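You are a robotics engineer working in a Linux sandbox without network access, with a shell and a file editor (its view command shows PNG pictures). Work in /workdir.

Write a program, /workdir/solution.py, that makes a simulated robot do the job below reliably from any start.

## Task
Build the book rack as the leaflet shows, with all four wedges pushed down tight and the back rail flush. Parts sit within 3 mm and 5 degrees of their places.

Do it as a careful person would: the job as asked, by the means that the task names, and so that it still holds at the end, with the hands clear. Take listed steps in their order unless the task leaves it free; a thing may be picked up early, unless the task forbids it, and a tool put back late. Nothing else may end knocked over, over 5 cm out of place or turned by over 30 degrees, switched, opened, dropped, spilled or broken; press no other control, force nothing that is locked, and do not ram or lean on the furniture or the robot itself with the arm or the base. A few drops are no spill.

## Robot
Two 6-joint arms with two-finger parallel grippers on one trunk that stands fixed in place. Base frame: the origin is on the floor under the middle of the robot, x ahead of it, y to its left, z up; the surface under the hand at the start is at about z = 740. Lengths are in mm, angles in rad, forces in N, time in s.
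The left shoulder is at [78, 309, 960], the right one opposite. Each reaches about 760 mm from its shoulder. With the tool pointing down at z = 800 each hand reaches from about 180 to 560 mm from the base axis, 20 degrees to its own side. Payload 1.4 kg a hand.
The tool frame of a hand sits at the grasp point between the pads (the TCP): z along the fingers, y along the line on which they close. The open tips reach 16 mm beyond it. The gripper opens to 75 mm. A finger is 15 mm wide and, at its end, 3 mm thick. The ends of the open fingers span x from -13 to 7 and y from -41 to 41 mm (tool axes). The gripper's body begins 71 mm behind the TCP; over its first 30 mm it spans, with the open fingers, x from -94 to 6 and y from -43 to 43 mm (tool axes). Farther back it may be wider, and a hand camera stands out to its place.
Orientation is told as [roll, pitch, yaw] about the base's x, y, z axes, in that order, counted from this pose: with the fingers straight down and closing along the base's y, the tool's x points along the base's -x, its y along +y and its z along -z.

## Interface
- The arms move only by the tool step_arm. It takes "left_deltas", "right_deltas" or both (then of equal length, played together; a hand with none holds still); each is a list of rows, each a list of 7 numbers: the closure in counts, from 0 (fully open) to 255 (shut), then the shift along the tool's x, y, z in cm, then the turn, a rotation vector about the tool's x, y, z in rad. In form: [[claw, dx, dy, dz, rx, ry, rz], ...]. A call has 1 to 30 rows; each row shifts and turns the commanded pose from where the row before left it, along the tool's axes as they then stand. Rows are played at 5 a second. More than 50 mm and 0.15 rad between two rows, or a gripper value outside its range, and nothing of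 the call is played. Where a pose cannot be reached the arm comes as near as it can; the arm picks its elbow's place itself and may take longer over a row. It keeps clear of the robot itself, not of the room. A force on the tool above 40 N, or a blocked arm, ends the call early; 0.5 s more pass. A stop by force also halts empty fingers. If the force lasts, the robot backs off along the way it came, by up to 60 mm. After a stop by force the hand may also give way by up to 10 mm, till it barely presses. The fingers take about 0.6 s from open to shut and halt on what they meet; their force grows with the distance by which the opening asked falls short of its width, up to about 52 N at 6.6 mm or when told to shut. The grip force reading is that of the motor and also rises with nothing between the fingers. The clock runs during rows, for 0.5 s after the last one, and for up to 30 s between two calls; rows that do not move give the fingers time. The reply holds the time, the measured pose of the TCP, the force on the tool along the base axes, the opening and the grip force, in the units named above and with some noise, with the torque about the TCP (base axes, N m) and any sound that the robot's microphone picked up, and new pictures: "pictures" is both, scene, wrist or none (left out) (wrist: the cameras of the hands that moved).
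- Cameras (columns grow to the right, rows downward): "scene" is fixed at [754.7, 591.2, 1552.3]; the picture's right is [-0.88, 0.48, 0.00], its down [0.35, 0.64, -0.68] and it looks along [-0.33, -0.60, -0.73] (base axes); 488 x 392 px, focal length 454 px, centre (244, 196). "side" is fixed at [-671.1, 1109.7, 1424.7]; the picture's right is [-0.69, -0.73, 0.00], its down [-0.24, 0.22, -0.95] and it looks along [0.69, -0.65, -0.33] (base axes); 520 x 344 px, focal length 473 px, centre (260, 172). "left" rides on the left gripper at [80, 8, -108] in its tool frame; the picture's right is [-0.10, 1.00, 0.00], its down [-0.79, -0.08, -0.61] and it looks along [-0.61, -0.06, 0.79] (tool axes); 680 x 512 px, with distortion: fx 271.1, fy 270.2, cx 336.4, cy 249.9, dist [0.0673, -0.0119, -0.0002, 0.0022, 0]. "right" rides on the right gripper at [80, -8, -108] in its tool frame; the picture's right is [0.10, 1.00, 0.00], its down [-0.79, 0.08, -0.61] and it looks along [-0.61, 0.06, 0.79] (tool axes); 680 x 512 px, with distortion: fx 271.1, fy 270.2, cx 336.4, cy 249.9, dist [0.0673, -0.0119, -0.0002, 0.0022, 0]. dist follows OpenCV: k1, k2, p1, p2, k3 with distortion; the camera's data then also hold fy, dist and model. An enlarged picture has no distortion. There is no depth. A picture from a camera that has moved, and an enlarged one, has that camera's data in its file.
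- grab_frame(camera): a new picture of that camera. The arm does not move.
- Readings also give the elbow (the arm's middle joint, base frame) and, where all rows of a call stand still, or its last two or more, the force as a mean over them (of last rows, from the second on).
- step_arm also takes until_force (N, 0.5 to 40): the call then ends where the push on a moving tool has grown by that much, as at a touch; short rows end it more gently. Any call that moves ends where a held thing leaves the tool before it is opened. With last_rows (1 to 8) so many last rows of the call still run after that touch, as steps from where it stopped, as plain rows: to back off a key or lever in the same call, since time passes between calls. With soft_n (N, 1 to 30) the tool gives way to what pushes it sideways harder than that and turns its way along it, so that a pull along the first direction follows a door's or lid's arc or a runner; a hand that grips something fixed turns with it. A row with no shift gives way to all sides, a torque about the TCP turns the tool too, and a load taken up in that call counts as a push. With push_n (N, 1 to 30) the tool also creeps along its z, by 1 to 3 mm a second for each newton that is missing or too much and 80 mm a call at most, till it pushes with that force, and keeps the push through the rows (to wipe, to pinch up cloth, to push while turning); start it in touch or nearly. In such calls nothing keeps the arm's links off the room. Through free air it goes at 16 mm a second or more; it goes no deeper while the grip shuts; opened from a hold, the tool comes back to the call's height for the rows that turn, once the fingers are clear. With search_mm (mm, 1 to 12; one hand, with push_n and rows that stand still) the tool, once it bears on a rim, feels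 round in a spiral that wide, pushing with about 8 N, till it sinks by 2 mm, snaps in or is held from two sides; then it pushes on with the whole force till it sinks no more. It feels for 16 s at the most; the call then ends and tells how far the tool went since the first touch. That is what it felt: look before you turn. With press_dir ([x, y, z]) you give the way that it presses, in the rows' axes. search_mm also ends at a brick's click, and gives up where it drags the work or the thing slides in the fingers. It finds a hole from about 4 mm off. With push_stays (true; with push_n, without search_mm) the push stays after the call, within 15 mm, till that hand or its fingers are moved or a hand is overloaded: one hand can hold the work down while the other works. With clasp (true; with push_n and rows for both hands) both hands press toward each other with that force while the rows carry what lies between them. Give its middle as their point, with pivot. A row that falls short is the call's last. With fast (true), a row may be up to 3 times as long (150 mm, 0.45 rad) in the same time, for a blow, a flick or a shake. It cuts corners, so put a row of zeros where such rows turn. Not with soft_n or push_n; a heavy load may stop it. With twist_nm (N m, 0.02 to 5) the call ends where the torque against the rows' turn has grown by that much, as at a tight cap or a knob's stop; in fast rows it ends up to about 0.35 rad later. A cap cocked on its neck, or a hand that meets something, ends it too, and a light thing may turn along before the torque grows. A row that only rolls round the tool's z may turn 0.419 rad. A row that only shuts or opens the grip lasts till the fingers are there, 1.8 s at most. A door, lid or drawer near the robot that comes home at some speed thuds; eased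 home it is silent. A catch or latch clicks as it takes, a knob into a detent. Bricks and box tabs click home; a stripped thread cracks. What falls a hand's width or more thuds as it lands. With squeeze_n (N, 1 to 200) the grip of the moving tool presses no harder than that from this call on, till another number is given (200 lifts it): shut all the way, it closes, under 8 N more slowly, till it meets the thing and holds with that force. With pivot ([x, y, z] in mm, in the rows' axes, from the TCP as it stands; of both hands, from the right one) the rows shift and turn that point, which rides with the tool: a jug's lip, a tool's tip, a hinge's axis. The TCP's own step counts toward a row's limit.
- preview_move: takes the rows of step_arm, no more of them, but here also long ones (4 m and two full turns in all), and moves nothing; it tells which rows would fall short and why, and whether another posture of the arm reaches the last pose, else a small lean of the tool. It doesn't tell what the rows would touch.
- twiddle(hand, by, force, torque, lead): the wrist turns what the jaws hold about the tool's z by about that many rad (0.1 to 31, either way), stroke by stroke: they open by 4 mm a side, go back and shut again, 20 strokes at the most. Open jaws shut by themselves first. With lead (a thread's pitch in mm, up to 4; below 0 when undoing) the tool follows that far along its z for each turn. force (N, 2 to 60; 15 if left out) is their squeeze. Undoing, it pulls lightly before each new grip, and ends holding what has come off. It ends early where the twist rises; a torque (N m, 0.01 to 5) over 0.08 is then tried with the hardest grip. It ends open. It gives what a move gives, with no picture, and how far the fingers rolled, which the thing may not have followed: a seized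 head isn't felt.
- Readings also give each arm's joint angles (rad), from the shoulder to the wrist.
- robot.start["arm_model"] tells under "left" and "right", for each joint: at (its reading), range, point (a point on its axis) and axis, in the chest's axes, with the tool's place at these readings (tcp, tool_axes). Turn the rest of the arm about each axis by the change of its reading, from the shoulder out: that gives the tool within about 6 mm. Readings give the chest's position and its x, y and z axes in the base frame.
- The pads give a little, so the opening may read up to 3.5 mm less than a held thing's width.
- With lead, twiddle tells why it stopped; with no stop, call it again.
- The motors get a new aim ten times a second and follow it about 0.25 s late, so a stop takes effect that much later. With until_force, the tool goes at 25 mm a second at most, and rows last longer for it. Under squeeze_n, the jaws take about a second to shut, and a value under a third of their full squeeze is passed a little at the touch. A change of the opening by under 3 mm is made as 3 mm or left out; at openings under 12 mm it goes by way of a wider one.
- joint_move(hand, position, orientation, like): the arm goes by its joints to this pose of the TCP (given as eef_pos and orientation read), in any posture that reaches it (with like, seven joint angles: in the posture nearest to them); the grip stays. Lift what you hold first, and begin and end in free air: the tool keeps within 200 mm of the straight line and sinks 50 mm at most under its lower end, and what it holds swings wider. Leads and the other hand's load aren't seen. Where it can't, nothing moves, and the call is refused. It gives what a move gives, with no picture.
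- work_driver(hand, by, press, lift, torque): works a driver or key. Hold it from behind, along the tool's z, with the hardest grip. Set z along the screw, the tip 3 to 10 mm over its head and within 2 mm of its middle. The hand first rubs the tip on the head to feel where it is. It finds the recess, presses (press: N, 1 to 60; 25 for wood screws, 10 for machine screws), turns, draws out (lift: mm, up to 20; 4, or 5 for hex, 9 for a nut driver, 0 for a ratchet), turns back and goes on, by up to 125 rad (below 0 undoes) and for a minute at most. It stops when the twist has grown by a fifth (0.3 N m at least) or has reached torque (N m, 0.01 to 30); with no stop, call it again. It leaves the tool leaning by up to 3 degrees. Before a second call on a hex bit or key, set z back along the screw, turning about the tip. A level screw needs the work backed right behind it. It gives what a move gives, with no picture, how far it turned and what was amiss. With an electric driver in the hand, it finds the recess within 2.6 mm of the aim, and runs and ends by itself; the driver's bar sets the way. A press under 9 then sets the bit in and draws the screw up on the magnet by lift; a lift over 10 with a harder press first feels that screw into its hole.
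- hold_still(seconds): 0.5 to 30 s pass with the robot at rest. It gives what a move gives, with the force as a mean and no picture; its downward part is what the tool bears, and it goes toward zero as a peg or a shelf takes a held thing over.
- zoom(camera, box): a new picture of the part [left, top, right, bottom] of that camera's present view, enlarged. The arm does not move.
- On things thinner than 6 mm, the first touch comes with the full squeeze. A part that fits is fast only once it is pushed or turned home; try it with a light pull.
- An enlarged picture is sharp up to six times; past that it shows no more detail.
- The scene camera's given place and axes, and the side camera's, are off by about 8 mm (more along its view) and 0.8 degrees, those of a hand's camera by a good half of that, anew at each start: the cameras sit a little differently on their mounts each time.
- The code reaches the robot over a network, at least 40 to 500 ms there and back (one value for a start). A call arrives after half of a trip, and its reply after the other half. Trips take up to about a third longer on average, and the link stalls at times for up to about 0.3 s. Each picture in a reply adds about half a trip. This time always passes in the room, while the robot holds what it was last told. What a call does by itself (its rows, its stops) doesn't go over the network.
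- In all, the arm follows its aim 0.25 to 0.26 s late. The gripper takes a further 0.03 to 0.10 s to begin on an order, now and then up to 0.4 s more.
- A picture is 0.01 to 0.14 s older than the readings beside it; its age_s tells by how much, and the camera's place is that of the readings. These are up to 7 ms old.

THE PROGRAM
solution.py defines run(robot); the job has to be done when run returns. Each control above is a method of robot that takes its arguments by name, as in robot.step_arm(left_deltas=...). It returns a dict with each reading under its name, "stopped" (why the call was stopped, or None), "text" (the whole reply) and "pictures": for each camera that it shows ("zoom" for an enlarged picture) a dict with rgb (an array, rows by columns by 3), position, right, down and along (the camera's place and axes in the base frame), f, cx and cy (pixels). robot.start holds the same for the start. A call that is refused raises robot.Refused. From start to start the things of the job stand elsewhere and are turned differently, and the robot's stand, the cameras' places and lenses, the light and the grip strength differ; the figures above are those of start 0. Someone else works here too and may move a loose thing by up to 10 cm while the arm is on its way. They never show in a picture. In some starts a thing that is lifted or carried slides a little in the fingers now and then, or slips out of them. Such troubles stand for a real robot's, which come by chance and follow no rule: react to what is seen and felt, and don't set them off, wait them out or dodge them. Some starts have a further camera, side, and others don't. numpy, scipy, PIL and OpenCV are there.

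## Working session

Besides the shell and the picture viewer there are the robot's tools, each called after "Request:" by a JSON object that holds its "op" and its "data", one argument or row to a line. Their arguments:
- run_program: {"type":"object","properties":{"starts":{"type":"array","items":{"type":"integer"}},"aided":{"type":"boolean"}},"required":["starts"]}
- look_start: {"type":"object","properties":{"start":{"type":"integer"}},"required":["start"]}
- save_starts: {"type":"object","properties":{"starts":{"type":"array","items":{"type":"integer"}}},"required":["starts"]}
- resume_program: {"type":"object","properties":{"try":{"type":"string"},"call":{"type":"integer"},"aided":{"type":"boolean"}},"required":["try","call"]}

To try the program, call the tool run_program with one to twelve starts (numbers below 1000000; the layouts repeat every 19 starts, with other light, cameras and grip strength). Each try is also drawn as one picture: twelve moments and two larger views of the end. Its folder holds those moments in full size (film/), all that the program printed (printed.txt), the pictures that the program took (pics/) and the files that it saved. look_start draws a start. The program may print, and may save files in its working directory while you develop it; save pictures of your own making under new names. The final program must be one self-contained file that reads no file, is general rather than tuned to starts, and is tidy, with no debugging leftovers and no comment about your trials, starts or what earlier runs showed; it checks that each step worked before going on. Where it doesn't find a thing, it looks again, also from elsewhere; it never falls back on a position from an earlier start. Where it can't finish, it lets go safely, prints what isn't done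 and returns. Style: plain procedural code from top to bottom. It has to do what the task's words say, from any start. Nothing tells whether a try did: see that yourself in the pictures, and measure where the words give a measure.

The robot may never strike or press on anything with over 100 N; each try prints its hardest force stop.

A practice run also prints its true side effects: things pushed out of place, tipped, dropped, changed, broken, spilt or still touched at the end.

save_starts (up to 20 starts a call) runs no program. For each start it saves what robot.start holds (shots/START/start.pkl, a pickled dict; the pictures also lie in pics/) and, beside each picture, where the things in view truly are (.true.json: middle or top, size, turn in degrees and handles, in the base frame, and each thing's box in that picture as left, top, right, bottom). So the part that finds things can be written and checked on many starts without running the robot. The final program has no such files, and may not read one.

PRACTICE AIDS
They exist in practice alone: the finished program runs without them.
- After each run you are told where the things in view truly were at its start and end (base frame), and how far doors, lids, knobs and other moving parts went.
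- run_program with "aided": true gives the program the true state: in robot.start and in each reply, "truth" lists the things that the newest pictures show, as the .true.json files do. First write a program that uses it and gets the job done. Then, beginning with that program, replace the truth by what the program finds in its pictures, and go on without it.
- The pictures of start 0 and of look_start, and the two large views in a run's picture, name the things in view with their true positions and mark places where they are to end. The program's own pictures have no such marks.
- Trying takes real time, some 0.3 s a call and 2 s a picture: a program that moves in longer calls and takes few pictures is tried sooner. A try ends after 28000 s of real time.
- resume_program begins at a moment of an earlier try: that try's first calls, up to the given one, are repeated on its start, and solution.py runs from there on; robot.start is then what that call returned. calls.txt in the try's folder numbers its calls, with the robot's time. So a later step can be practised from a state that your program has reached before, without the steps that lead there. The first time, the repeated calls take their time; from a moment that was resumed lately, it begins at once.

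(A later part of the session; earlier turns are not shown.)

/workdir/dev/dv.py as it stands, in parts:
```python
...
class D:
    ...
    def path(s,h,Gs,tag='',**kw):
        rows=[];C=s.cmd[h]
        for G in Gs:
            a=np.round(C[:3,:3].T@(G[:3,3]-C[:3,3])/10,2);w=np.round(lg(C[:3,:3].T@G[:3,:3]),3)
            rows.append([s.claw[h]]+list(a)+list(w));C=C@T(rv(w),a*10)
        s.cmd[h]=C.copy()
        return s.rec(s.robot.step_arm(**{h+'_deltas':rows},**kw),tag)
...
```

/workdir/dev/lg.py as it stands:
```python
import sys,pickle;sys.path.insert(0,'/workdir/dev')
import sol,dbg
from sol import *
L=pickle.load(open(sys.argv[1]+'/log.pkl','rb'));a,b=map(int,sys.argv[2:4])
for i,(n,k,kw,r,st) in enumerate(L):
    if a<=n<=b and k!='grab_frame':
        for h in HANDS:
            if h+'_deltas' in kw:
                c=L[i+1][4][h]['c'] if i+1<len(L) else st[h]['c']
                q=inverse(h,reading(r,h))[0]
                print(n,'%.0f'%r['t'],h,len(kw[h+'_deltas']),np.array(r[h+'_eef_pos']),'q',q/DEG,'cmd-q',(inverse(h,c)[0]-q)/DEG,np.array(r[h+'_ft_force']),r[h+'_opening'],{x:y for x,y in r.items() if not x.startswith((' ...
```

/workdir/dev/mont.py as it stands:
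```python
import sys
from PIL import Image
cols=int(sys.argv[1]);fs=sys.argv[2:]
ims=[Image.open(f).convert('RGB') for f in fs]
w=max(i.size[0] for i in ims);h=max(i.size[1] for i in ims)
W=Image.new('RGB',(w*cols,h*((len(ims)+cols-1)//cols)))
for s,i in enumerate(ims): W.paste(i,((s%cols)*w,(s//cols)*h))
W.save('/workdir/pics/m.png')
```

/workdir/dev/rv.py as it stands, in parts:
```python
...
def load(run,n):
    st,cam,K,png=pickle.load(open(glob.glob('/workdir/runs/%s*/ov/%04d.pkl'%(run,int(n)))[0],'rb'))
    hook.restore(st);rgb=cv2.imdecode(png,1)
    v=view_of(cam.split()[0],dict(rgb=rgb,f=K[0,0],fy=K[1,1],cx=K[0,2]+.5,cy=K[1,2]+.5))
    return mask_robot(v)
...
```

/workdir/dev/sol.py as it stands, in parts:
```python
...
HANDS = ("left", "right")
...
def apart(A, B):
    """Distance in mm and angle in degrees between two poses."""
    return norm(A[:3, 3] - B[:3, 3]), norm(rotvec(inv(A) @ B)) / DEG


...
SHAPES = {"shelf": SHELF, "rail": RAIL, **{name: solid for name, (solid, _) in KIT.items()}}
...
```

Request:
{"op": "run_program", "data": {
  "starts": [130,131,132,133,134,135,136,137,138,139,140,141]
}}

```text
start 130: the program ran to its end; ended at 992 s after 460 calls; force stops 0; side effects: none; picture: runs/033_start130/film.png
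truly, at the start (base frame, mm): maple shelf middle [544.0, -61.0, 759.0], turned 108.0 degrees; walnut end board middle [515.0, 255.0, 806.0], turned -90.0 degrees; walnut end board middle [515.0, -315.0, 806.0], turned -90.0 degrees; cherry wedge middle [340.0, 260.0, 782.0], turned -90.0 degrees; cherry wedge middle [340.0, 210.0, 782.0], turned -90.0 degrees; cherry wedge middle [340.0, 160.0, 782.0], turned -90.0 degrees; cherry wedge middle [340.0, 110.0, 782.0], turned -90.0 degrees; cherry divider middle [515.0, -385.0, 793.0], turned -90.0 degrees; notched back rail middle [315.0, -62.0, 754.0], turned -74.0 degrees; cherry cap middle [370.0, 490.0, 749.0], turned -90.0 degrees
truly, at the end (base frame, mm): maple shelf middle [348.0, -119.0, 759.0], turned 89.0 degrees; walnut end board middle [350.0, -1.0, 800.0], turned -91.0 degrees; walnut end board middle [347.0, -236.0, 800.0], turned -91.0 degrees; cherry wedge middle [378.0, -251.0, 784.0], turned 89.0 degrees; cherry wedge middle [314.0, -250.0, 784.0], turned -91.0 degrees; cherry wedge middle [382.0, 13.0, 784.0], turned -91.0 degrees; cherry wedge middle [319.0, 14.0, 784.0], turned -91.0 degrees; cherry divider middle [349.0, -119.0, 814.0], turned -91.0 degrees; notched back rail middle [397.0, -119.0, 846.0], turned -91.0 degrees; grooved post middle [370.0, 730.0, 826.0], turned 180.0 degrees; notched strip middle [370.0, 600.0, 748.0], turned -90.0 degrees; cherry cap middle [370.0, 490.0, 749.0], turned -90.0 degrees; grooved post middle [435.0, 730.0, 826.0], turned 90.0 degrees; notched strip middle [425.0, 600.0, 748.0], turned -90.0 degrees; cherry cap middle [425.0, 490.0, 749.0], turned -90.0 degrees; notched strip middle [480.0, 600.0, 748.0], turned -90.0 degrees
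The book rack is built.
calls 460 pics 113 t 991.7 real 1551

start 131: the program ran to its end; ended at 959 s after 447 calls; force stops 0; side effects: none; picture: runs/033_start131/film.png
truly, at the start (base frame, mm): maple shelf middle [569.0, 79.0, 759.0], turned 134.0 degrees; walnut end board middle [565.0, 305.0, 806.0], turned -90.0 degrees; walnut end board middle [565.0, -265.0, 806.0], turned -90.0 degrees; cherry wedge middle [390.0, 310.0, 782.0], turned -90.0 degrees; cherry wedge middle [390.0, 260.0, 782.0], turned -90.0 degrees; cherry wedge middle [390.0, 210.0, 782.0], turned -90.0 degrees; cherry wedge middle [390.0, 160.0, 782.0], turned -90.0 degrees; cherry divider middle [565.0, -335.0, 793.0], turned -90.0 degrees; notched back rail middle [355.0, -90.0, 754.0], turned -97.0 degrees; cherry cap middle [420.0, 540.0, 749.0], turned -90.0 degrees; cherry cap middle [475.0, 540.0, 749.0], turned -90.0 degrees; notched strip middle [420.0, 650.0, 748.0], turned -90.0 degrees; notched strip middle [475.0, 650.0, 748.0], turned -90.0 degrees; cherry cap middle [530.0, 540.0, 749.0], turned -90.0 degrees; grooved post middle [420.0, 780.0, 826.0], turned 180.0 degrees; cherry cap middle [585.0, 540.0, 749.0], turned -90.0 degrees
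truly, at the end (base frame, mm): maple shelf middle [401.0, -82.0, 759.0], turned 89.0 degrees; walnut end board middle [404.0, 36.0, 800.0], turned -91.0 degrees; walnut end board middle [398.0, -199.0, 800.0], turned -91.0 degrees; cherry wedge middle [430.0, -215.0, 783.0], turned -92.0 degrees; cherry wedge middle [366.0, -213.0, 783.0], turned 89.0 degrees; cherry wedge middle [436.0, 50.0, 784.0], turned -91.0 degrees; cherry wedge middle [373.0, 52.0, 784.0], turned -92.0 degrees; cherry divider middle [401.0, -81.0, 814.0], turned -91.0 degrees; notched back rail middle [450.0, -83.0, 846.0], turned -91.0 degrees; cherry cap middle [420.0, 540.0, 749.0], turned -90.0 degrees; notched strip middle [420.0, 650.0, 748.0], turned -90.0 degrees; grooved post middle [420.0, 780.0, 826.0], turned 180.0 degrees; cherry cap middle [475.0, 540.0, 749.0], turned -90.0 degrees; notched strip middle [475.0, 650.0, 748.0], turned -90.0 degrees
The book rack is built.
calls 447 pics 109 t 959.4 real 1421

start 132: the program ran to its end; ended at 1121 s after 452 calls; force stops 0; side effects: none; picture: runs/033_start132/film.png
truly, at the start (base frame, mm): maple shelf middle [548.0, 151.0, 759.0], turned -73.0 degrees; walnut end board middle [515.0, 405.0, 806.0], turned -90.0 degrees; walnut end board middle [515.0, -165.0, 806.0], turned -90.0 degrees; cherry wedge middle [340.0, 410.0, 782.0], turned -90.0 degrees; cherry wedge middle [340.0, 360.0, 782.0], turned -90.0 degrees; cherry wedge middle [340.0, 310.0, 782.0], turned -90.0 degrees; cherry wedge middle [340.0, 260.0, 782.0], turned -90.0 degrees; cherry divider middle [515.0, -235.0, 793.0], turned -90.0 degrees; notched back rail middle [345.0, -11.0, 754.0], turned 114.0 degrees; cherry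 cap middle [370.0, 640.0, 749.0], turned -90.0 degrees; cherry cap middle [425.0, 640.0, 749.0], turned -90.0 degrees; cherry cap middle [480.0, 640.0, 749.0], turned -90.0 degrees; cherry cap middle [535.0, 640.0, 749.0], turned -90.0 degrees
truly, at the end (base frame, mm): maple shelf middle [356.0, 30.0, 759.0], turned -91.0 degrees; walnut end board middle [358.0, 148.0, 800.0], turned -91.0 degrees; walnut end board middle [355.0, -87.0, 800.0], turned -91.0 degrees; cherry wedge middle [386.0, -103.0, 784.0], turned -91.0 degrees; cherry wedge middle [322.0, -102.0, 784.0], turned -91.0 degrees; cherry wedge middle [390.0, 162.0, 784.0], turned -91.0 degrees; cherry wedge middle [326.0, 163.0, 784.0], turned -91.0 degrees; cherry divider middle [357.0, 30.0, 814.0], turned -91.0 degrees; notched back rail middle [405.0, 30.0, 846.0], turned 89.0 degrees; cherry cap middle [370.0, 640.0, 749.0], turned -90.0 degrees; notched strip middle [370.0, 750.0, 748.0], turned -90.0 degrees; cherry cap middle [425.0, 640.0, 749.0], turned -90.0 degrees; grooved post middle [370.0, 880.0, 826.0], turned -180.0 degrees; notched strip middle [425.0, 750.0, 748.0], turned -90.0 degrees; cherry cap middle [480.0, 640.0, 749.0], turned -90.0 degrees
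The book rack is built.
calls 452 pics 112 t 1120.6 real 1654

start 133: the program ran to its end; ended at 1067 s after 460 calls; force stops 0; side effects: none; picture: runs/033_start133/film.png
truly, at the start (base frame, mm): maple shelf middle [577.0, -40.0, 759.0], turned 57.0 degrees; walnut end board middle [565.0, 255.0, 806.0], turned -90.0 degrees; walnut end board middle [565.0, -315.0, 806.0], turned -90.0 degrees; cherry wedge middle [390.0, 260.0, 782.0], turned -90.0 degrees; cherry wedge middle [390.0, 210.0, 782.0], turned -90.0 degrees; cherry wedge middle [390.0, 160.0, 782.0], turned -90.0 degrees; cherry wedge middle [390.0, 110.0, 782.0], turned -90.0 degrees; cherry divider middle [565.0, -385.0, 793.0], turned -90.0 degrees; notched back rail middle [377.0, -312.0, 754.0], turned -108.0 degrees; cherry cap middle [420.0, 490.0, 749.0], turned -90.0 degrees; cherry cap middle [475.0, 490.0, 749.0], turned -90.0 degrees; notched strip middle [420.0, 600.0, 748.0], turned -90.0 degrees; cherry cap middle [530.0, 490.0, 749.0], turned -90.0 degrees; notched strip middle [475.0, 600.0, 748.0], turned -90.0 degrees; grooved post middle [420.0, 730.0, 826.0], turned 180.0 degrees; notched strip middle [530.0, 600.0, 748.0], turned -90.0 degrees
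truly, at the end (base frame, mm): maple shelf middle [400.0, -121.0, 759.0], turned 91.0 degrees; walnut end board middle [398.0, -3.0, 800.0], turned -89.0 degrees; walnut end board middle [403.0, -238.0, 800.0], turned -89.0 degrees; cherry wedge middle [435.0, -252.0, 784.0], turned 91.0 degrees; cherry wedge middle [371.0, -254.0, 784.0], turned -89.0 degrees; cherry wedge middle [429.0, 12.0, 784.0], turned -89.0 degrees; cherry wedge middle [365.0, 11.0, 784.0], turned -89.0 degrees; cherry divider middle [400.0, -120.0, 814.0], turned -89.0 degrees; notched back rail middle [448.0, -120.0, 846.0], turned -89.0 degrees; grooved post middle [420.0, 730.0, 826.0], turned 180.0 degrees; notched strip middle [420.0, 600.0, 748.0], turned -90.0 degrees; cherry cap middle [420.0, 490.0, 749.0], turned -90.0 degrees; grooved post middle [485.0, 730.0, 826.0], turned 90.0 degrees; notched strip middle [475.0, 600.0, 748.0], turned -90.0 degrees; cherry cap middle [475.0, 490.0, 749.0], turned -90.0 degrees
The book rack is built.
calls 460 pics 119 t 1066.9 real 1531

start 134: the program ran to its end; ended at 1002 s after 470 calls; force stops 0; side effects: none; picture: runs/033_start134/film.png
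truly, at the start (base frame, mm): maple shelf middle [554.0, 58.0, 759.0], turned 85.0 degrees; walnut end board middle [565.0, 355.0, 806.0], turned -90.0 degrees; walnut end board middle [565.0, -215.0, 806.0], turned -90.0 degrees; cherry wedge middle [390.0, 360.0, 782.0], turned -90.0 degrees; cherry wedge middle [390.0, 310.0, 782.0], turned -90.0 degrees; cherry wedge middle [390.0, 260.0, 782.0], turned -90.0 degrees; cherry wedge middle [390.0, 210.0, 782.0], turned -90.0 degrees; cherry divider middle [565.0, -285.0, 793.0], turned -90.0 degrees; notched back rail middle [398.0, -60.0, 754.0], turned 91.0 degrees; cherry cap middle [420.0, 590.0, 749.0], turned -90.0 degrees
truly, at the end (base frame, mm): maple shelf middle [403.0, -20.0, 759.0], turned 90.0 degrees; walnut end board middle [403.0, 97.0, 800.0], turned -90.0 degrees; walnut end board middle [404.0, -138.0, 800.0], turned -90.0 degrees; cherry wedge middle [436.0, -152.0, 784.0], turned -90.0 degrees; cherry wedge middle [372.0, -153.0, 783.0], turned 90.0 degrees; cherry wedge middle [435.0, 112.0, 784.0], turned -90.0 degrees; cherry wedge middle [370.0, 112.0, 784.0], turned -90.0 degrees; cherry divider middle [404.0, -20.0, 814.0], turned -89.0 degrees; notched back rail middle [452.0, -20.0, 846.0], turned 90.0 degrees; cherry cap middle [420.0, 590.0, 749.0], turned -90.0 degrees; notched strip middle [420.0, 700.0, 748.0], turned -90.0 degrees; grooved post middle [420.0, 830.0, 826.0], turned 180.0 degrees; cherry cap middle [475.0, 590.0, 749.0], turned -90.0 degrees
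The book rack is built.
calls 470 pics 118 t 1002.0 real 1598

start 135: the program ran to its end; ended at 1072 s after 450 calls; force stops 0; side effects: none; picture: runs/033_start135/film.png
truly, at the start (base frame, mm): maple shelf middle [560.0, 56.0, 759.0], turned -81.0 degrees; walnut end board middle [565.0, 305.0, 806.0], turned -90.0 degrees; walnut end board middle [565.0, -265.0, 806.0], turned -90.0 degrees; cherry wedge middle [390.0, 310.0, 782.0], turned -90.0 degrees; cherry wedge middle [390.0, 260.0, 782.0], turned -90.0 degrees; cherry wedge middle [390.0, 210.0, 782.0], turned -90.0 degrees; cherry wedge middle [390.0, 160.0, 782.0], turned -90.0 degrees; cherry divider middle [565.0, -335.0, 793.0], turned -90.0 degrees; notched back rail middle [412.0, -241.0, 754.0], turned -104.0 degrees
truly, at the end (base frame, mm): maple shelf middle [399.0, -71.0, 759.0], turned -91.0 degrees; walnut end board middle [401.0, 47.0, 800.0], turned -91.0 degrees; walnut end board middle [397.0, -188.0, 800.0], turned -91.0 degrees; cherry wedge middle [428.0, -204.0, 783.0], turned -91.0 degrees; cherry wedge middle [364.0, -202.0, 783.0], turned 89.0 degrees; cherry wedge middle [433.0, 61.0, 783.0], turned -91.0 degrees; cherry wedge middle [369.0, 62.0, 784.0], turned -91.0 degrees; cherry divider middle [399.0, -71.0, 814.0], turned -91.0 degrees; notched back rail middle [447.0, -72.0, 846.0], turned -91.0 degrees; cherry cap middle [420.0, 540.0, 749.0], turned -90.0 degrees; notched strip middle [420.0, 650.0, 748.0], turned -90.0 degrees; grooved post middle [420.0, 780.0, 826.0], turned -180.0 degrees; cherry cap middle [475.0, 540.0, 749.0], turned -90.0 degrees
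The book rack is built.
calls 450 pics 112 t 1071.7 real 1540

start 136: the program ran to its end; ended at 1029 s after 463 calls; force stops 0; side effects: none; picture: runs/033_start136/film.png
truly, at the start (base frame, mm): maple shelf middle [521.0, 83.0, 759.0], turned 96.0 degrees; walnut end board middle [565.0, 405.0, 806.0], turned -90.0 degrees; walnut end board middle [565.0, -165.0, 806.0], turned -90.0 degrees; cherry wedge middle [390.0, 410.0, 782.0], turned -90.0 degrees; cherry wedge middle [390.0, 360.0, 782.0], turned -90.0 degrees; cherry wedge middle [390.0, 310.0, 782.0], turned -90.0 degrees; cherry wedge middle [390.0, 260.0, 782.0], turned -90.0 degrees; cherry divider middle [565.0, -235.0, 793.0], turned -90.0 degrees; notched back rail middle [378.0, -49.0, 754.0], turned 73.0 degrees; cherry cap middle [420.0, 640.0, 749.0], turned -90.0 degrees; cherry cap middle [475.0, 640.0, 749.0], turned -90.0 degrees; notched strip middle [420.0, 750.0, 748.0], turned -90.0 degrees; cherry cap middle [530.0, 640.0, 749.0], turned -90.0 degrees; notched strip middle [475.0, 750.0, 748.0], turned -90.0 degrees; cherry cap middle [585.0, 640.0, 749.0], turned -90.0 degrees; notched strip middle [530.0, 750.0, 748.0], turned -90.0 degrees
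truly, at the end (base frame, mm): maple shelf middle [398.0, 32.0, 759.0], turned 89.0 degrees; walnut end board middle [400.0, 150.0, 800.0], turned -91.0 degrees; walnut end board middle [397.0, -85.0, 800.0], turned -91.0 degrees; cherry wedge middle [429.0, -100.0, 784.0], turned -91.0 degrees; cherry wedge middle [365.0, -100.0, 784.0], turned 89.0 degrees; cherry wedge middle [432.0, 164.0, 783.0], turned -91.0 degrees; cherry wedge middle [368.0, 165.0, 783.0], turned -91.0 degrees; cherry divider middle [399.0, 32.0, 814.0], turned -91.0 degrees; notched back rail middle [447.0, 32.0, 846.0], turned 89.0 degrees; cherry cap middle [420.0, 640.0, 749.0], turned -90.0 degrees; notched strip middle [420.0, 750.0, 748.0], turned -90.0 degrees; cherry cap middle [475.0, 640.0, 749.0], turned -90.0 degrees
The book rack is built.
calls 463 pics 114 t 1028.8 real 1507

start 137: the program ran to its end; ended at 219 s after 88 calls; force stops 0; side effects: none; picture: runs/033_start137/film.png
truly, at the start (base frame, mm): maple shelf middle [474.0, -95.0, 759.0], turned -99.0 degrees; walnut end board middle [515.0, 255.0, 806.0], turned -90.0 degrees; walnut end board middle [515.0, -315.0, 806.0], turned -90.0 degrees; cherry wedge middle [340.0, 260.0, 782.0], turned -90.0 degrees; cherry wedge middle [340.0, 210.0, 782.0], turned -90.0 degrees; cherry wedge middle [340.0, 160.0, 782.0], turned -90.0 degrees; cherry wedge middle [340.0, 110.0, 782.0], turned -90.0 degrees; cherry divider middle [515.0, -385.0, 793.0], turned -90.0 degrees; notched back rail middle [600.0, -39.0, 754.0], turned 92.0 degrees
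truly, at the end (base frame, mm): maple shelf middle [474.0, -95.0, 759.0], turned -99.0 degrees; walnut end board middle [515.0, 255.0, 806.0], turned -90.0 degrees; walnut end board middle [515.0, -315.0, 806.0], turned -90.0 degrees; cherry wedge middle [340.0, 260.0, 782.0], turned -90.0 degrees; cherry wedge middle [340.0, 210.0, 782.0], turned -90.0 degrees; cherry wedge middle [340.0, 160.0, 782.0], turned -90.0 degrees; cherry wedge middle [340.0, 110.0, 782.0], turned -90.0 degrees; cherry divider middle [515.0, -385.0, 793.0], turned -90.0 degrees; notched back rail middle [555.0, -62.0, 746.0], turned 81.0 degrees
Trouble: the right hand was stopped: stopped in row 9 (right hand): the held thing left the tool; the commanded pose is now the measured one
Trouble: no hand can reach the rail
Trouble: no hand can reach the rail
Trouble: no hand can reach the rail
Not done: clear the rail away, set the shelf in place, fit the left end board, fit the right end board, fit the right back wedge, fit the right front wedge, fit the left back wedge, fit the left front wedge, fit the divider, fit the back rail
calls 88 pics 24 t 218.5 real 361

start 138: the program ran to its end; ended at 286 s after 89 calls; force stops 0; side effects: none; picture: runs/033_start138/film.png
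truly, at the start (base frame, mm): maple shelf middle [525.0, 115.0, 759.0], turned 72.0 degrees; walnut end board middle [565.0, 305.0, 806.0], turned -90.0 degrees; walnut end board middle [565.0, -265.0, 806.0], turned -90.0 degrees; cherry wedge middle [390.0, 310.0, 782.0], turned -90.0 degrees; cherry wedge middle [390.0, 260.0, 782.0], turned -90.0 degrees; cherry wedge middle [390.0, 210.0, 782.0], turned -90.0 degrees; cherry wedge middle [390.0, 160.0, 782.0], turned -90.0 degrees; cherry divider middle [565.0, -335.0, 793.0], turned -90.0 degrees; notched back rail middle [393.0, -200.0, 754.0], turned 57.0 degrees; cherry cap middle [420.0, 540.0, 749.0], turned -90.0 degrees; cherry cap middle [475.0, 540.0, 749.0], turned -90.0 degrees; cherry cap middle [530.0, 540.0, 749.0], turned -90.0 degrees
truly, at the end (base frame, mm): maple shelf middle [525.0, 115.0, 759.0], turned 72.0 degrees; walnut end board middle [565.0, 305.0, 806.0], turned -90.0 degrees; walnut end board middle [565.0, -265.0, 806.0], turned -90.0 degrees; cherry wedge middle [390.0, 310.0, 782.0], turned -90.0 degrees; cherry wedge middle [390.0, 260.0, 782.0], turned -90.0 degrees; cherry wedge middle [390.0, 210.0, 782.0], turned -90.0 degrees; cherry wedge middle [390.0, 160.0, 782.0], turned -90.0 degrees; cherry divider middle [565.0, -335.0, 793.0], turned -90.0 degrees; notched back rail middle [393.0, -200.0, 754.0], turned 57.0 degrees
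Trouble: the rail is not where it was
Trouble: the rail is not where it was
Trouble: the rail is not where it was
Trouble: the rail is not where it was
Not done: clear the rail away, set the shelf in place, fit the left end board, fit the right end board, fit the right back wedge, fit the right front wedge, fit the left back wedge, fit the left front wedge, fit the divider, fit the back rail
calls 89 pics 26 t 286.0 real 377

start 139: the program ran to its end; ended at 967 s after 446 calls; force stops 0; side effects: none; picture: runs/033_start139/film.png
truly, at the start (base frame, mm): maple shelf middle [558.0, 60.0, 759.0], turned 62.0 degrees; walnut end board middle [565.0, 305.0, 806.0], turned -90.0 degrees; walnut end board middle [565.0, -265.0, 806.0], turned -90.0 degrees; cherry wedge middle [390.0, 310.0, 782.0], turned -90.0 degrees; cherry wedge middle [390.0, 260.0, 782.0], turned -90.0 degrees; cherry wedge middle [390.0, 210.0, 782.0], turned -90.0 degrees; cherry wedge middle [390.0, 160.0, 782.0], turned -90.0 degrees; cherry divider middle [565.0, -335.0, 793.0], turned -90.0 degrees; notched back rail middle [394.0, -255.0, 754.0], turned -60.0 degrees; cherry cap middle [420.0, 540.0, 749.0], turned -90.0 degrees; cherry cap middle [475.0, 540.0, 749.0], turned -90.0 degrees; notched strip middle [420.0, 650.0, 748.0], turned -90.0 degrees; cherry cap middle [530.0, 540.0, 749.0], turned -90.0 degrees; notched strip middle [475.0, 650.0, 748.0], turned -90.0 degrees; grooved post middle [420.0, 780.0, 826.0], turned -180.0 degrees; notched strip middle [530.0, 650.0, 748.0], turned -90.0 degrees
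truly, at the end (base frame, mm): maple shelf middle [397.0, -73.0, 759.0], turned 89.0 degrees; walnut end board middle [400.0, 44.0, 800.0], turned -91.0 degrees; walnut end board middle [395.0, -191.0, 800.0], turned -91.0 degrees; cherry wedge middle [426.0, -207.0, 784.0], turned 89.0 degrees; cherry wedge middle [362.0, -205.0, 784.0], turned 89.0 degrees; cherry wedge middle [432.0, 58.0, 783.0], turned -91.0 degrees; cherry wedge middle [368.0, 60.0, 783.0], turned -91.0 degrees; cherry divider middle [397.0, -73.0, 814.0], turned -91.0 degrees; notched back rail middle [445.0, -75.0, 846.0], turned 89.0 degrees; cherry cap middle [420.0, 540.0, 749.0], turned -90.0 degrees; notched strip middle [420.0, 650.0, 748.0], turned -90.0 degrees; grooved post middle [420.0, 780.0, 826.0], turned -180.0 degrees; cherry cap middle [475.0, 540.0, 749.0], turned -90.0 degrees; notched strip middle [475.0, 650.0, 748.0], turned -90.0 degrees
The book rack is built.
calls 446 pics 108 t 967.4 real 1410

start 140: the program ran to its end; ended at 1126 s after 488 calls; force stops 0; side effects: none; picture: runs/033_start140/film.png
truly, at the start (base frame, mm): maple shelf middle [532.0, 233.0, 759.0], turned 109.0 degrees; walnut end board middle [515.0, 455.0, 806.0], turned -90.0 degrees; walnut end board middle [515.0, -115.0, 806.0], turned -90.0 degrees; cherry wedge middle [340.0, 460.0, 782.0], turned -90.0 degrees; cherry wedge middle [340.0, 410.0, 782.0], turned -90.0 degrees; cherry wedge middle [340.0, 360.0, 782.0], turned -90.0 degrees; cherry wedge middle [340.0, 310.0, 782.0], turned -90.0 degrees; cherry divider middle [515.0, -185.0, 793.0], turned -90.0 degrees; notched back rail middle [339.0, -31.0, 754.0], turned 110.0 degrees; cherry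 cap middle [370.0, 690.0, 749.0], turned -90.0 degrees; cherry cap middle [425.0, 690.0, 749.0], turned -90.0 degrees
truly, at the end (base frame, mm): maple shelf middle [350.0, 75.0, 759.0], turned 88.0 degrees; walnut end board middle [354.0, 193.0, 800.0], turned -92.0 degrees; walnut end board middle [347.0, -42.0, 800.0], turned -92.0 degrees; cherry wedge middle [378.0, -58.0, 784.0], turned 88.0 degrees; cherry wedge middle [314.0, -56.0, 783.0], turned -92.0 degrees; cherry wedge middle [387.0, 206.0, 783.0], turned 88.0 degrees; cherry wedge middle [323.0, 209.0, 783.0], turned -92.0 degrees; cherry divider middle [350.0, 75.0, 814.0], turned -92.0 degrees; notched back rail middle [398.0, 74.0, 846.0], turned 88.0 degrees; cherry cap middle [370.0, 690.0, 749.0], turned -90.0 degrees; cherry cap middle [425.0, 690.0, 749.0], turned -90.0 degrees; notched strip middle [370.0, 800.0, 748.0], turned -90.0 degrees
Trouble: the right hand was stopped: stopped in row 7 (right hand): the held thing left the tool; the commanded pose is now the measured one
The book rack is built.
calls 488 pics 120 t 1125.6 real 1577

start 141: the program ran to its end; ended at 1045 s after 445 calls; force stops 0; side effects: none; picture: runs/033_start141/film.png
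truly, at the start (base frame, mm): maple shelf middle [538.0, -49.0, 759.0], turned -88.0 degrees; walnut end board middle [565.0, 255.0, 806.0], turned -90.0 degrees; walnut end board middle [565.0, -315.0, 806.0], turned -90.0 degrees; cherry wedge middle [390.0, 260.0, 782.0], turned -90.0 degrees; cherry wedge middle [390.0, 210.0, 782.0], turned -90.0 degrees; cherry wedge middle [390.0, 160.0, 782.0], turned -90.0 degrees; cherry wedge middle [390.0, 110.0, 782.0], turned -90.0 degrees; cherry divider middle [565.0, -385.0, 793.0], turned -90.0 degrees; notched back rail middle [353.0, -102.0, 754.0], turned -114.0 degrees; cherry cap middle [420.0, 490.0, 749.0], turned -90.0 degrees; cherry cap middle [475.0, 490.0, 749.0], turned -90.0 degrees; notched strip middle [420.0, 600.0, 748.0], turned -90.0 degrees; notched strip middle [475.0, 600.0, 748.0], turned -90.0 degrees; cherry cap middle [530.0, 490.0, 749.0], turned -90.0 degrees; grooved post middle [420.0, 730.0, 826.0], turned -180.0 degrees; notched strip middle [530.0, 600.0, 748.0], turned -90.0 degrees
truly, at the end (base frame, mm): maple shelf middle [397.0, -115.0, 759.0], turned -90.0 degrees; walnut end board middle [397.0, 2.0, 800.0], turned -90.0 degrees; walnut end board middle [398.0, -233.0, 800.0], turned -90.0 degrees; cherry wedge middle [429.0, -248.0, 784.0], turned 90.0 degrees; cherry wedge middle [365.0, -247.0, 784.0], turned -90.0 degrees; cherry wedge middle [430.0, 17.0, 784.0], turned -90.0 degrees; cherry wedge middle [365.0, 17.0, 783.0], turned -90.0 degrees; cherry divider middle [398.0, -115.0, 814.0], turned -90.0 degrees; notched back rail middle [446.0, -116.0, 846.0], turned -90.0 degrees; grooved post middle [420.0, 730.0, 826.0], turned -180.0 degrees; notched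 strip middle [420.0, 600.0, 748.0], turned -90.0 degrees; cherry cap middle [420.0, 490.0, 749.0], turned -90.0 degrees; notched strip middle [475.0, 600.0, 748.0], turned -90.0 degrees; grooved post middle [485.0, 730.0, 826.0], turned 90.0 degrees; cherry cap middle [475.0, 490.0, 749.0], turned -90.0 degrees
The book rack is built.
calls 445 pics 106 t 1044.5 real 1534
```

```bash
cd /workdir; for s in 137 140; do echo == $s; grep -m1 -B9 -A12 TROUBLE runs/033_start$s/dev.txt | grep -v ' settle ' | cut -c1-200; done; echo == 138; awk '$1<=50' runs/033_start138/dev.txt | grep -v ' settle ' | sed 's/w[1-4]:[^ ]* //g' | cut -c1-200
```

```text
== 137
25 62 see right camera shelf:488/5/0.99/7 rail:135/1/1.00/1 stands:74/0/0.73/1 leftB:30/0/0.67/4 w1:26/0/0.93/5 w2:20/0/0.80/2 w3:20/0/0.83/0 w4:13/0/0.95/0
29 72 see right camera shelf:412/3/0.94/2 rail:106/1/1.00/0 stands:27/0/0.68/0 leftB:34/0/0.75/4 w1:27/0/0.91/1 w2:22/0/0.81/0 w3:13/0/0.97/0
30 75 grasp error [-0.3   0.42 -0.22 -0.2   0.07  0.06]
31 76 closed 11.5 [-0.76  0.26 -0.17 -0.09 -0.01  0.08]
34 79 see right camera shelf:485/3/0.94/2 rail:88/19/0.67/4 rail:88/51/0.67/3 rail:88/128/0.67/2 rail:88/188/0.67/1 stands:27/0/0.29/1 leftB:11/0/0.77/2 w1:27/0/0.92/5 w2:22/0/0.83/0 w3:19/0/0.79/0 w4
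35 86 STOPPED step_arm stopped in row 9 (right hand): the held thing left the tool; the commanded pose is now the measured one
35 86 TROUBLE the right hand was stopped: stopped in row 9 (right hand): the held thing left the tool; the commanded pose is now the measured one
35 86 CHECKPOINT trouble real 177
43 102 see right camera shelf:322/3/0.86/1 stands:154/0/0.94/5 rightB:102/0/0.72/0 rail:77/4/0.16/19 rail:77/4/0.22/20 rail:77/10/0.07/0 leftB:80/0/0.89/0 w1:27/0/0.95/2 w2:22/0/0.98/1 w3:21/0/0.95/1 
46 111 see right camera shelf:176/4/0.75/0 shelf:176/9/0.75/0 shelf:176/32/0.75/0 rail:154/7/0.08/23 rail:154/8/0.00/0 rail:154/18/0.15/11 leftB:122/0/0.93/3 stands:70/0/0.93/1
49 121 see right camera shelf:193/4/0.68/0 shelf:193/6/0.68/0 shelf:193/20/0.68/0 rail:139/9/0.05/23 rail:139/10/0.06/23 rail:139/23/0.05/6 stands:113/0/0.92/1 leftB:55/0/0.84/0 w1:31/0/0.96/3 w2:26/0
53 136 see left camera shelf:252/6/0.73/1 shelf:252/9/0.73/1 shelf:252/30/0.73/1 rail:159/8/0.02/1 rail:159/9/0.13/31 rail:159/20/0.20/15 rightB:114/0/0.92/3 stands:61/0/1.00/0 divider:14/0/1.00/0
56 146 see scene camera shelf:321/0/0.79/3 shelf:321/5/0.79/1 stands:77/0/0.85/0 rightB:54/0/0.94/0 w1:19/0/1.00/0 w2:13/0/0.95/0 leftB:11/0/0.97/0
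56 146 see scene camera rail:118/4/0.22/0 rail:108/4/0.19/0 rail:89/4/0.30/0 rail:81/4/0.13/0
58 151 see right camera shelf:252/3/0.69/1 shelf:252/5/0.69/1 shelf:252/18/0.69/1 stands:156/0/0.95/1 leftB:85/0/0.91/1 rightB:72/0/0.83/2 w1:18/0/0.95/1 w2:15/0/1.00/1 w3:13/0/1.00/0 w4:13/0/1.00/0
58 151 see right camera rail:81/3/0.25/0 rail:53/3/0.60/0
60 156 see right camera shelf:138/3/0.84/0 shelf:138/6/0.84/0 stands:52/0/0.81/1 leftB:17/0/0.75/0 w1:14/0/1.00/0
60 156 see right camera rail:96/4/0.36/0 rail:83/4/0.32/0 rail:71/3/0.14/0 rail:43/3/0.20/0
62 164 see right camera shelf:341/3/0.87/2 stands:152/0/1.00/3 leftB:131/0/0.86/1 rightB:122/0/0.92/1 divider:49/0/0.99/1
== 140
16 43 see right camera shelf:193/36/0.88/5 rail:146/3/1.00/16 leftB:83/0/0.59/13 stands:13/0/0.81/0
19 50 see right camera shelf:179/4/0.89/1 rail:191/2/0.97/4 leftB:74/0/0.53/8
20 53 grasp error [ 0.19  1.58 -0.23 -0.12  0.24 -0.16]
21 54 closed 11.6 [ 0.11  1.14 -0.3  -0.13  0.13 -0.16]
24 58 see right camera shelf:180/4/0.87/2 rail:156/4/0.95/0 leftB:79/0/0.69/12 stands:23/0/0.94/1
27 71 see right camera rail:154/1/0.93/1 rightB:121/8/0.74/5 stands:99/1/1.00/19 divider:56/1/0.88/1 shelf:35/1/0.81/11 shelf:35/3/0.81/6
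28 74 STOPPED step_arm stopped in row 7 (right hand): the held thing left the tool; the commanded pose is now the measured one
28 74 TROUBLE the right hand was stopped: stopped in row 7 (right hand): the held thing left the tool; the commanded pose is now the measured one
28 74 CHECKPOINT trouble real 167
36 92 see left camera shelf:355/4/0.93/2 leftB:129/0/0.92/6 stands:125/0/0.99/1 rightB:105/0/0.96/5
39 103 see right camera shelf:108/2/0.93/2 rightB:126/1/0.79/1 rail:142/9/0.04/31 rail:142/10/0.05/32 rail:142/24/0.00/0 stands:85/0/0.94/3 leftB:24/0/0.42/0 divider:29/0/0.94/2
43 118 see left camera shelf:232/4/1.00/9 rail:131/9/0.04/35 rail:131/10/0.07/42 rail:131/24/0.03/32 rightB:41/0/0.94/1 stands:42/0/1.00/1 divider:41/0/0.94/3
48 136 see left camera rightB:78/3/0.92/1 rail:82/9/0.06/33 rail:82/10/0.05/29 rail:82/24/0.00/0 stands:69/0/0.94/2 shelf:56/1/1.00/12
51 145 see scene camera rightB:118/0/0.98/1 stands:86/0/1.00/1 divider:59/0/0.97/1
51 145 see scene camera rail:132/3/0.99/1
53 149 CHECKPOINT clear the rail away real 265
53 149 shelf off 239.98 18.99
53 149 grip shelf 0.24 left 0
57 163 see left camera shelf:239/4/0.94/1 stands:238/0/0.98/6 w2:59/1/0.96/2 w1:46/1/0.94/2 leftB:29/1/1.00/0 w3:28/2/1.00/1
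== 138
3 10 see scene camera 
3 10 see scene camera shelf:141/2/0.62/2 shelf:139/2/0.28/3 shelf:142/2/0.24/3 shelf:148/2/0.63/2
5 17 see left camera 
5 17 see left camera shelf:240/3/0.93/0
6 17 see scene camera shelf:127/10/0.55/3 shelf:127/10/0.58/2 shelf:127/12/0.57/2
6 17 see scene camera stands:255/4/0.96/3
7 17 see scene camera shelf:176/0/0.68/6 shelf:176/3/0.68/0 shelf:176/11/0.68/0 stands:140/0/0.89/0 leftB:75/1/0.97/1 rightB:68/0/0.96/2 divider:28/0/0.90/1 w4:11/1/1.00/0
7 17 see scene camera rail:30/2/0.39/0 rail:32/2/0.75/0
9 23 see left camera shelf:262/3/0.92/1 stands:154/0/0.89/6 leftB:99/0/0.93/4 rightB:49/0/0.99/2 divider:30/0/0.89/4 rail:36/2/0.65/28 rail:36/8/0.70/5 rail:36/30/0.71/5 w2:26/1/0.97/6
11 27 see left camera shelf:240/3/0.96/1 stands:212/0/0.99/4 rightB:72/0/0.87/2 leftB:26/0/0.73/1 divider:15/0/0.92/2 w4:40/1/0.91/1
13 30 see left camera shelf:351/4/0.93/3 stands:134/0/1.00/3 rail:151/1/0.07/2 rail:151/6/0.33/10 rail:151/23/0.36/3 leftB:79/0/0.92/1 rightB:32/0/0.90/1 w2:27/0/0.97/1
16 42 see right camera shelf:280/36/0.84/4 shelf:280/36/0.80/3 stands:77/0/0.85/3 leftB:42/0/0.82/2 rail:60/0/0.44/26 rail:60/5/0.93/2 MOVED:0/0/0.00/0 w4:10/0/1.00/2
18 47 see right camera shelf:127/4/0.89/5 stands:137/1/0.99/11 rightB:63/0/0.99/1 leftB:78/0/0.75/1 divider:50/1/0.97/4 w1:16/0/0.96/2
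20 52 see right camera shelf:240/5/0.95/3 rail:161/1/0.35/0 rail:161/4/0.35/0 rail:161/17/0.35/0 stands:60/0/0.95/2 leftB:72/0/0.82/2 w2:18/0/0.96/2
21 58 CHECKPOINT find the kit real 119
21 58 grip rail 0.41 right 0
24 66 see right camera shelf:190/6/0.98/5 stands:92/1/1.00/7 rail:162/1/0.63/11 rail:162/8/0.60/0 rail:162/30/0.59/0 leftB:107/0/1.00/1 w2:25/0/1.00/1
24 66 TROUBLE the rail is not where it was
24 66 CHECKPOINT trouble real 136
31 85 see left camera shelf:347/4/0.92/0 leftB:139/0/0.95/3 stands:115/0/0.97/1 rightB:66/0/0.95/1 divider:28/0/0.93/1 w1:12/0/1.00/1
34 98 see left camera shelf:210/4/0.91/1 stands:133/0/1.00/2 rail:129/0/0.05/0 rail:129/5/0.56/21 rail:129/20/0.50/6 rightB:34/0/0.84/0 divider:15/0/0.81/0 w3:26/0/0.98/0
37 110 see right camera shelf:263/4/0.92/1 rail:137/0/0.06/2 rail:137/6/0.58/25 rail:137/22/0.58/3 MOVED:0/0/0.00/0 stands:59/0/0.93/2 w4:17/0/0.94/1
40 121 see right camera shelf:266/4/0.85/2 shelf:266/8/0.87/2 stands:67/0/1.00/0 leftB:92/0/0.90/1 rail:82/1/0.00/0 rail:82/6/0.00/0 rail:82/24/0.88/2 MOVED:0/0/0.00/0 w2:19/0/0.83/0
41 127 grip rail 0.41 right 0
44 134 see right camera shelf:205/5/0.99/1 stands:118/0/0.98/5 rail:170/1/0.57/0 rail:170/8/0.57/0 rail:170/30/0.57/0 leftB:101/0/1.00/0 w3:17/0/1.00/0
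44 134 TROUBLE the rail is not where it was
44 134 CHECKPOINT trouble real 243
```

```bash
cd /workdir; python3 dev/mont.py 2 runs/033_start138/ov/0022.jpg runs/033_start138/ov/0016.jpg runs/033_start137/ov/0030.jpg runs/033_start137/film/$(ls runs/033_start137/film | tail -1); ls runs/033_start137/film runs/033_start137/ov/*.jpg | tr '\n' ' '
```

```text
runs/033_start137/ov/0004.jpg runs/033_start137/ov/0005.jpg runs/033_start137/ov/0006.jpg runs/033_start137/ov/0009.jpg runs/033_start137/ov/0011.jpg runs/033_start137/ov/0013.jpg runs/033_start137/ov/0017.jpg runs/033_start137/ov/0019.jpg runs/033_start137/ov/0021.jpg runs/033_start137/ov/0025.jpg runs/033_start137/ov/0029.jpg runs/033_start137/ov/0034.jpg runs/033_start137/ov/0043.jpg runs/033_start137/ov/0046.jpg runs/033_start137/ov/0049.jpg runs/033_start137/ov/0053.jpg runs/033_start137/ov/0056.jpg runs/033_start137/ov/0058.jpg runs/033_start137/ov/0060.jpg runs/033_start137/ov/0062.jpg runs/033_start137/ov/0070.jpg runs/033_start137/ov/0073.jpg runs/033_start137/ov/0080.jpg runs/033_start137/ov/0083.jpg  runs/033_start137/film: 00_0s.png 01_13s.png 02_39s.png 03_55s.png 04_69s.png 05_86s.png 06_106s.png 07_127s.png 08_144s.png 09_166s.png 10_197s.png 11_219s.png Traceback (most recent call last):
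  File "/workdir/dev/mont.py", line 4, in <module>
    ims=[Image.open(f).convert('RGB') for f in fs]
         ~~~~~~~~~~^^^
    fp = builtins.open(filename, "rb")
FileNotFoundError: [Errno 2] No such file or directory: 'runs/033_start138/ov/0022.jpg'
```

```bash
cd /workdir; python3 dev/mont.py 2 runs/033_start138/ov/0007.jpg runs/033_start138/ov/0024.jpg runs/033_start137/ov/0034.jpg runs/033_start137/ov/0043.jpg; sed -n 28,38p runs/033_start137/calls.txt; python3 dev/lg.py runs/033_start137 31 37 | cut -c1-330
```

```text
28 71.6 s step_arm
29 71.7 s grab_frame
30 74.6 s step_arm
31 76.0 s step_arm
32 76.8 s step_arm
33 79.2 s step_arm
34 79.2 s grab_frame
35 85.5 s step_arm
36 86.3 s step_arm
37 87.2 s step_arm
38 88.7 s step_arm
31 76 right 3 [603.1 -74.5 761.4] q [ 16.32  69.14  51.13  37.97  53.82 -75.17] cmd-q [ 0.08  0.24 -0.23 -0.17  0.06 -0.11] [5.1 0.1 0.1] 11.5 {}
32 77 right 1 [603.  -74.3 761.5] q [ 16.33  69.27  50.82  38.27  53.8  -75.23] cmd-q [ 0.09  0.18 -0.12 -0.19  0.11  0.01] [-4.8 -1.7 -0.5] 11.5 {}
33 79 right 9 [602.4 -75.6 790.2] q [ 16.23  66.92  48.66  43.3   53.78 -75.41] cmd-q [ 0.19 -1.1  -0.77  0.7  -0.17  0.02] [ 5.8  1.9 -2.3] 11.5 {}
35 86 right 30 [561.  -89.1 887.9] q [ 16.05  65.15  27.61  76.53  53.68 -75.63] cmd-q [0. 0. 0. 0. 0. 0.] [-0.3  1.3  0.6] 0.0 {'stopped': 'stopped in row 9 (right hand): the held thing left the tool; the commanded pose is now the measured one', 'stopped in row 9 (right hand)': 'the held thing left the tool; the commanded pose 
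36 86 left 1 [105.5 573.6 998.6] q [-78.15   4.86  94.53  75.3   87.17 -26.91] cmd-q [-0.11 -0.03 -0.02  0.03 -0.01  0.  ] [0.9 2.9 2.8] 75.1 {}
37 87 right 1 [561.  -88.8 887.7] q [ 16.08  65.16  27.63  76.47  53.68 -75.6 ] cmd-q [ 0.07  0.12 -0.08 -0.08  0.07 -0.09] [-2.  -0.8 -0.7] 0.0 {}
```

View /workdir/pics/m.png

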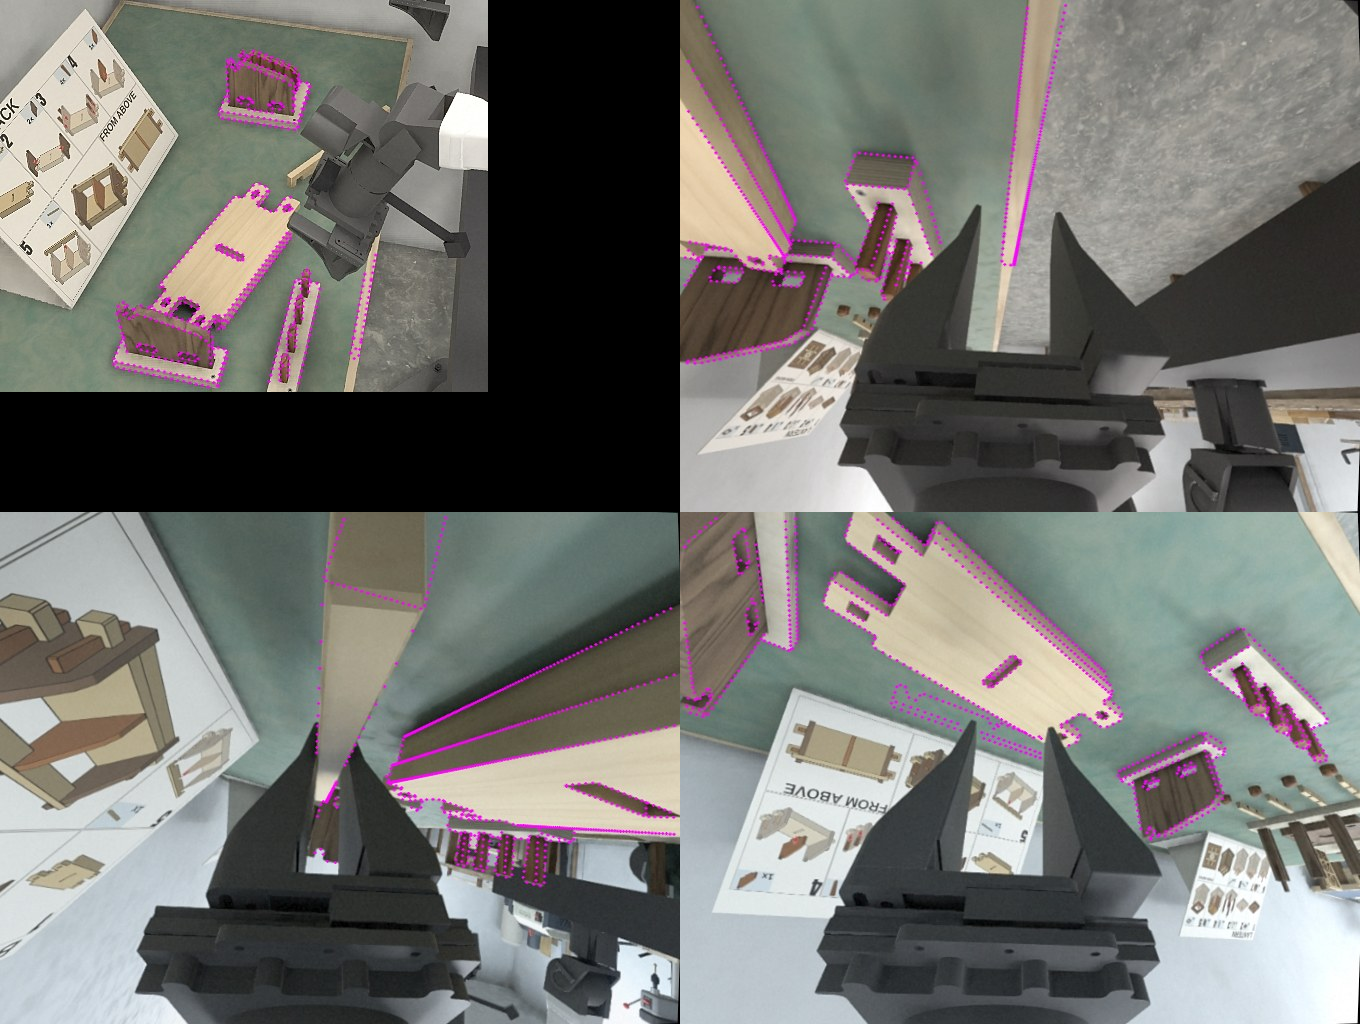

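```bash
cd /workdir; cat > dev/slides.py <<'E'
import sys,glob,pickle
sys.path.insert(0,'/workdir/dev')
import numpy as np
np.set_printoptions(precision=0,suppress=True,linewidth=200)
import sol
from sol import *
for run in sorted(sum([glob.glob('runs/%s*'%a) for a in sys.argv[1:]],[])):
    first={};out={}
    for f in sorted(glob.glob(run+'/ov/*.pkl')):
        th=pickle.load(open(f,'rb'))[0][0]
        now={n:inv(t['pose']) for n,t in th.items() if t['parent'] in HANDS and n in SHAPES}
        first={n:first.get(n,(int(f[-8:-4]),now[n])) for n in now}
        for n in now:
            d,a=apart(now[n],first[n][1])
            if d>7 or a>6: out.setdefault((n,first[n][0]),[int(f[-8:-4]),0])[1]=str((now[n]-first[n][1])[:3,3])+' %.0fdeg'%a
    print(run[5:],out)
E
python3 dev/slides.py 033_; python3 dev/lg.py runs/033_start140 21 29 | cut -c1-130
```

```text
033_start130 {}
033_start131 {}
033_start132 {}
033_start133 {}
033_start134 {}
033_start135 {}
033_start136 {}
033_start137 {}
033_start138 {}
033_start139 {}
033_start140 {('divider', 379): [380, '[ 2.  0. 18.] 4deg']}
033_start141 {}
21 54 right 3 [340.2 -29.9 760.1] q [ 39.97  37.16 108.19  26.52  66.91 -70.86] cmd-q [-0.03  0.18 -0.32 -0.05 -0.02  0.1 ] [-1.3 
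22 55 right 1 [340.3 -30.  760.1] q [ 39.95  37.16 108.19  26.53  66.9  -70.89] cmd-q [ 0.06  0.07 -0.21  0.12  0.04 -0.06] [-0.8 
23 58 right 9 [339.3 -32.3 796.1] q [ 39.82  32.28 106.29  33.85  66.97 -70.96] cmd-q [ 0.16 -0.57 -0.55  0.2  -0.16  0.01] [-0.2 
25 67 right 30 [ 410.5 -266.7  940. ] q [  6.08   6.42 107.42  42.98  90.39  -3.79] cmd-q [-0.45 -1.58  0.81 -1.46  0.9   0.92] [9
26 71 right 14 [ 408.4 -281.7  794.6] q [  3.7   20.28 127.51   8.59  91.81   1.39] cmd-q [ 0.04 -0.14 -0.15 -1.02 -0.01 -0.11] [-
28 74 right 11 [ 423.2 -279.6  783. ] q [  4.02  23.34 127.48   2.81  92.08   1.19] cmd-q [0. 0. 0. 0. 0. 0.] [-1.1 -0.4  3. ] 0.0
29 75 left 1 [ 114.9  577.9 1001.4] q [-77.69   3.09  95.6   72.48  85.47 -25.28] cmd-q [-0.04 -0.11  0.13 -0.08  0.09 -0.02] [-0.
```

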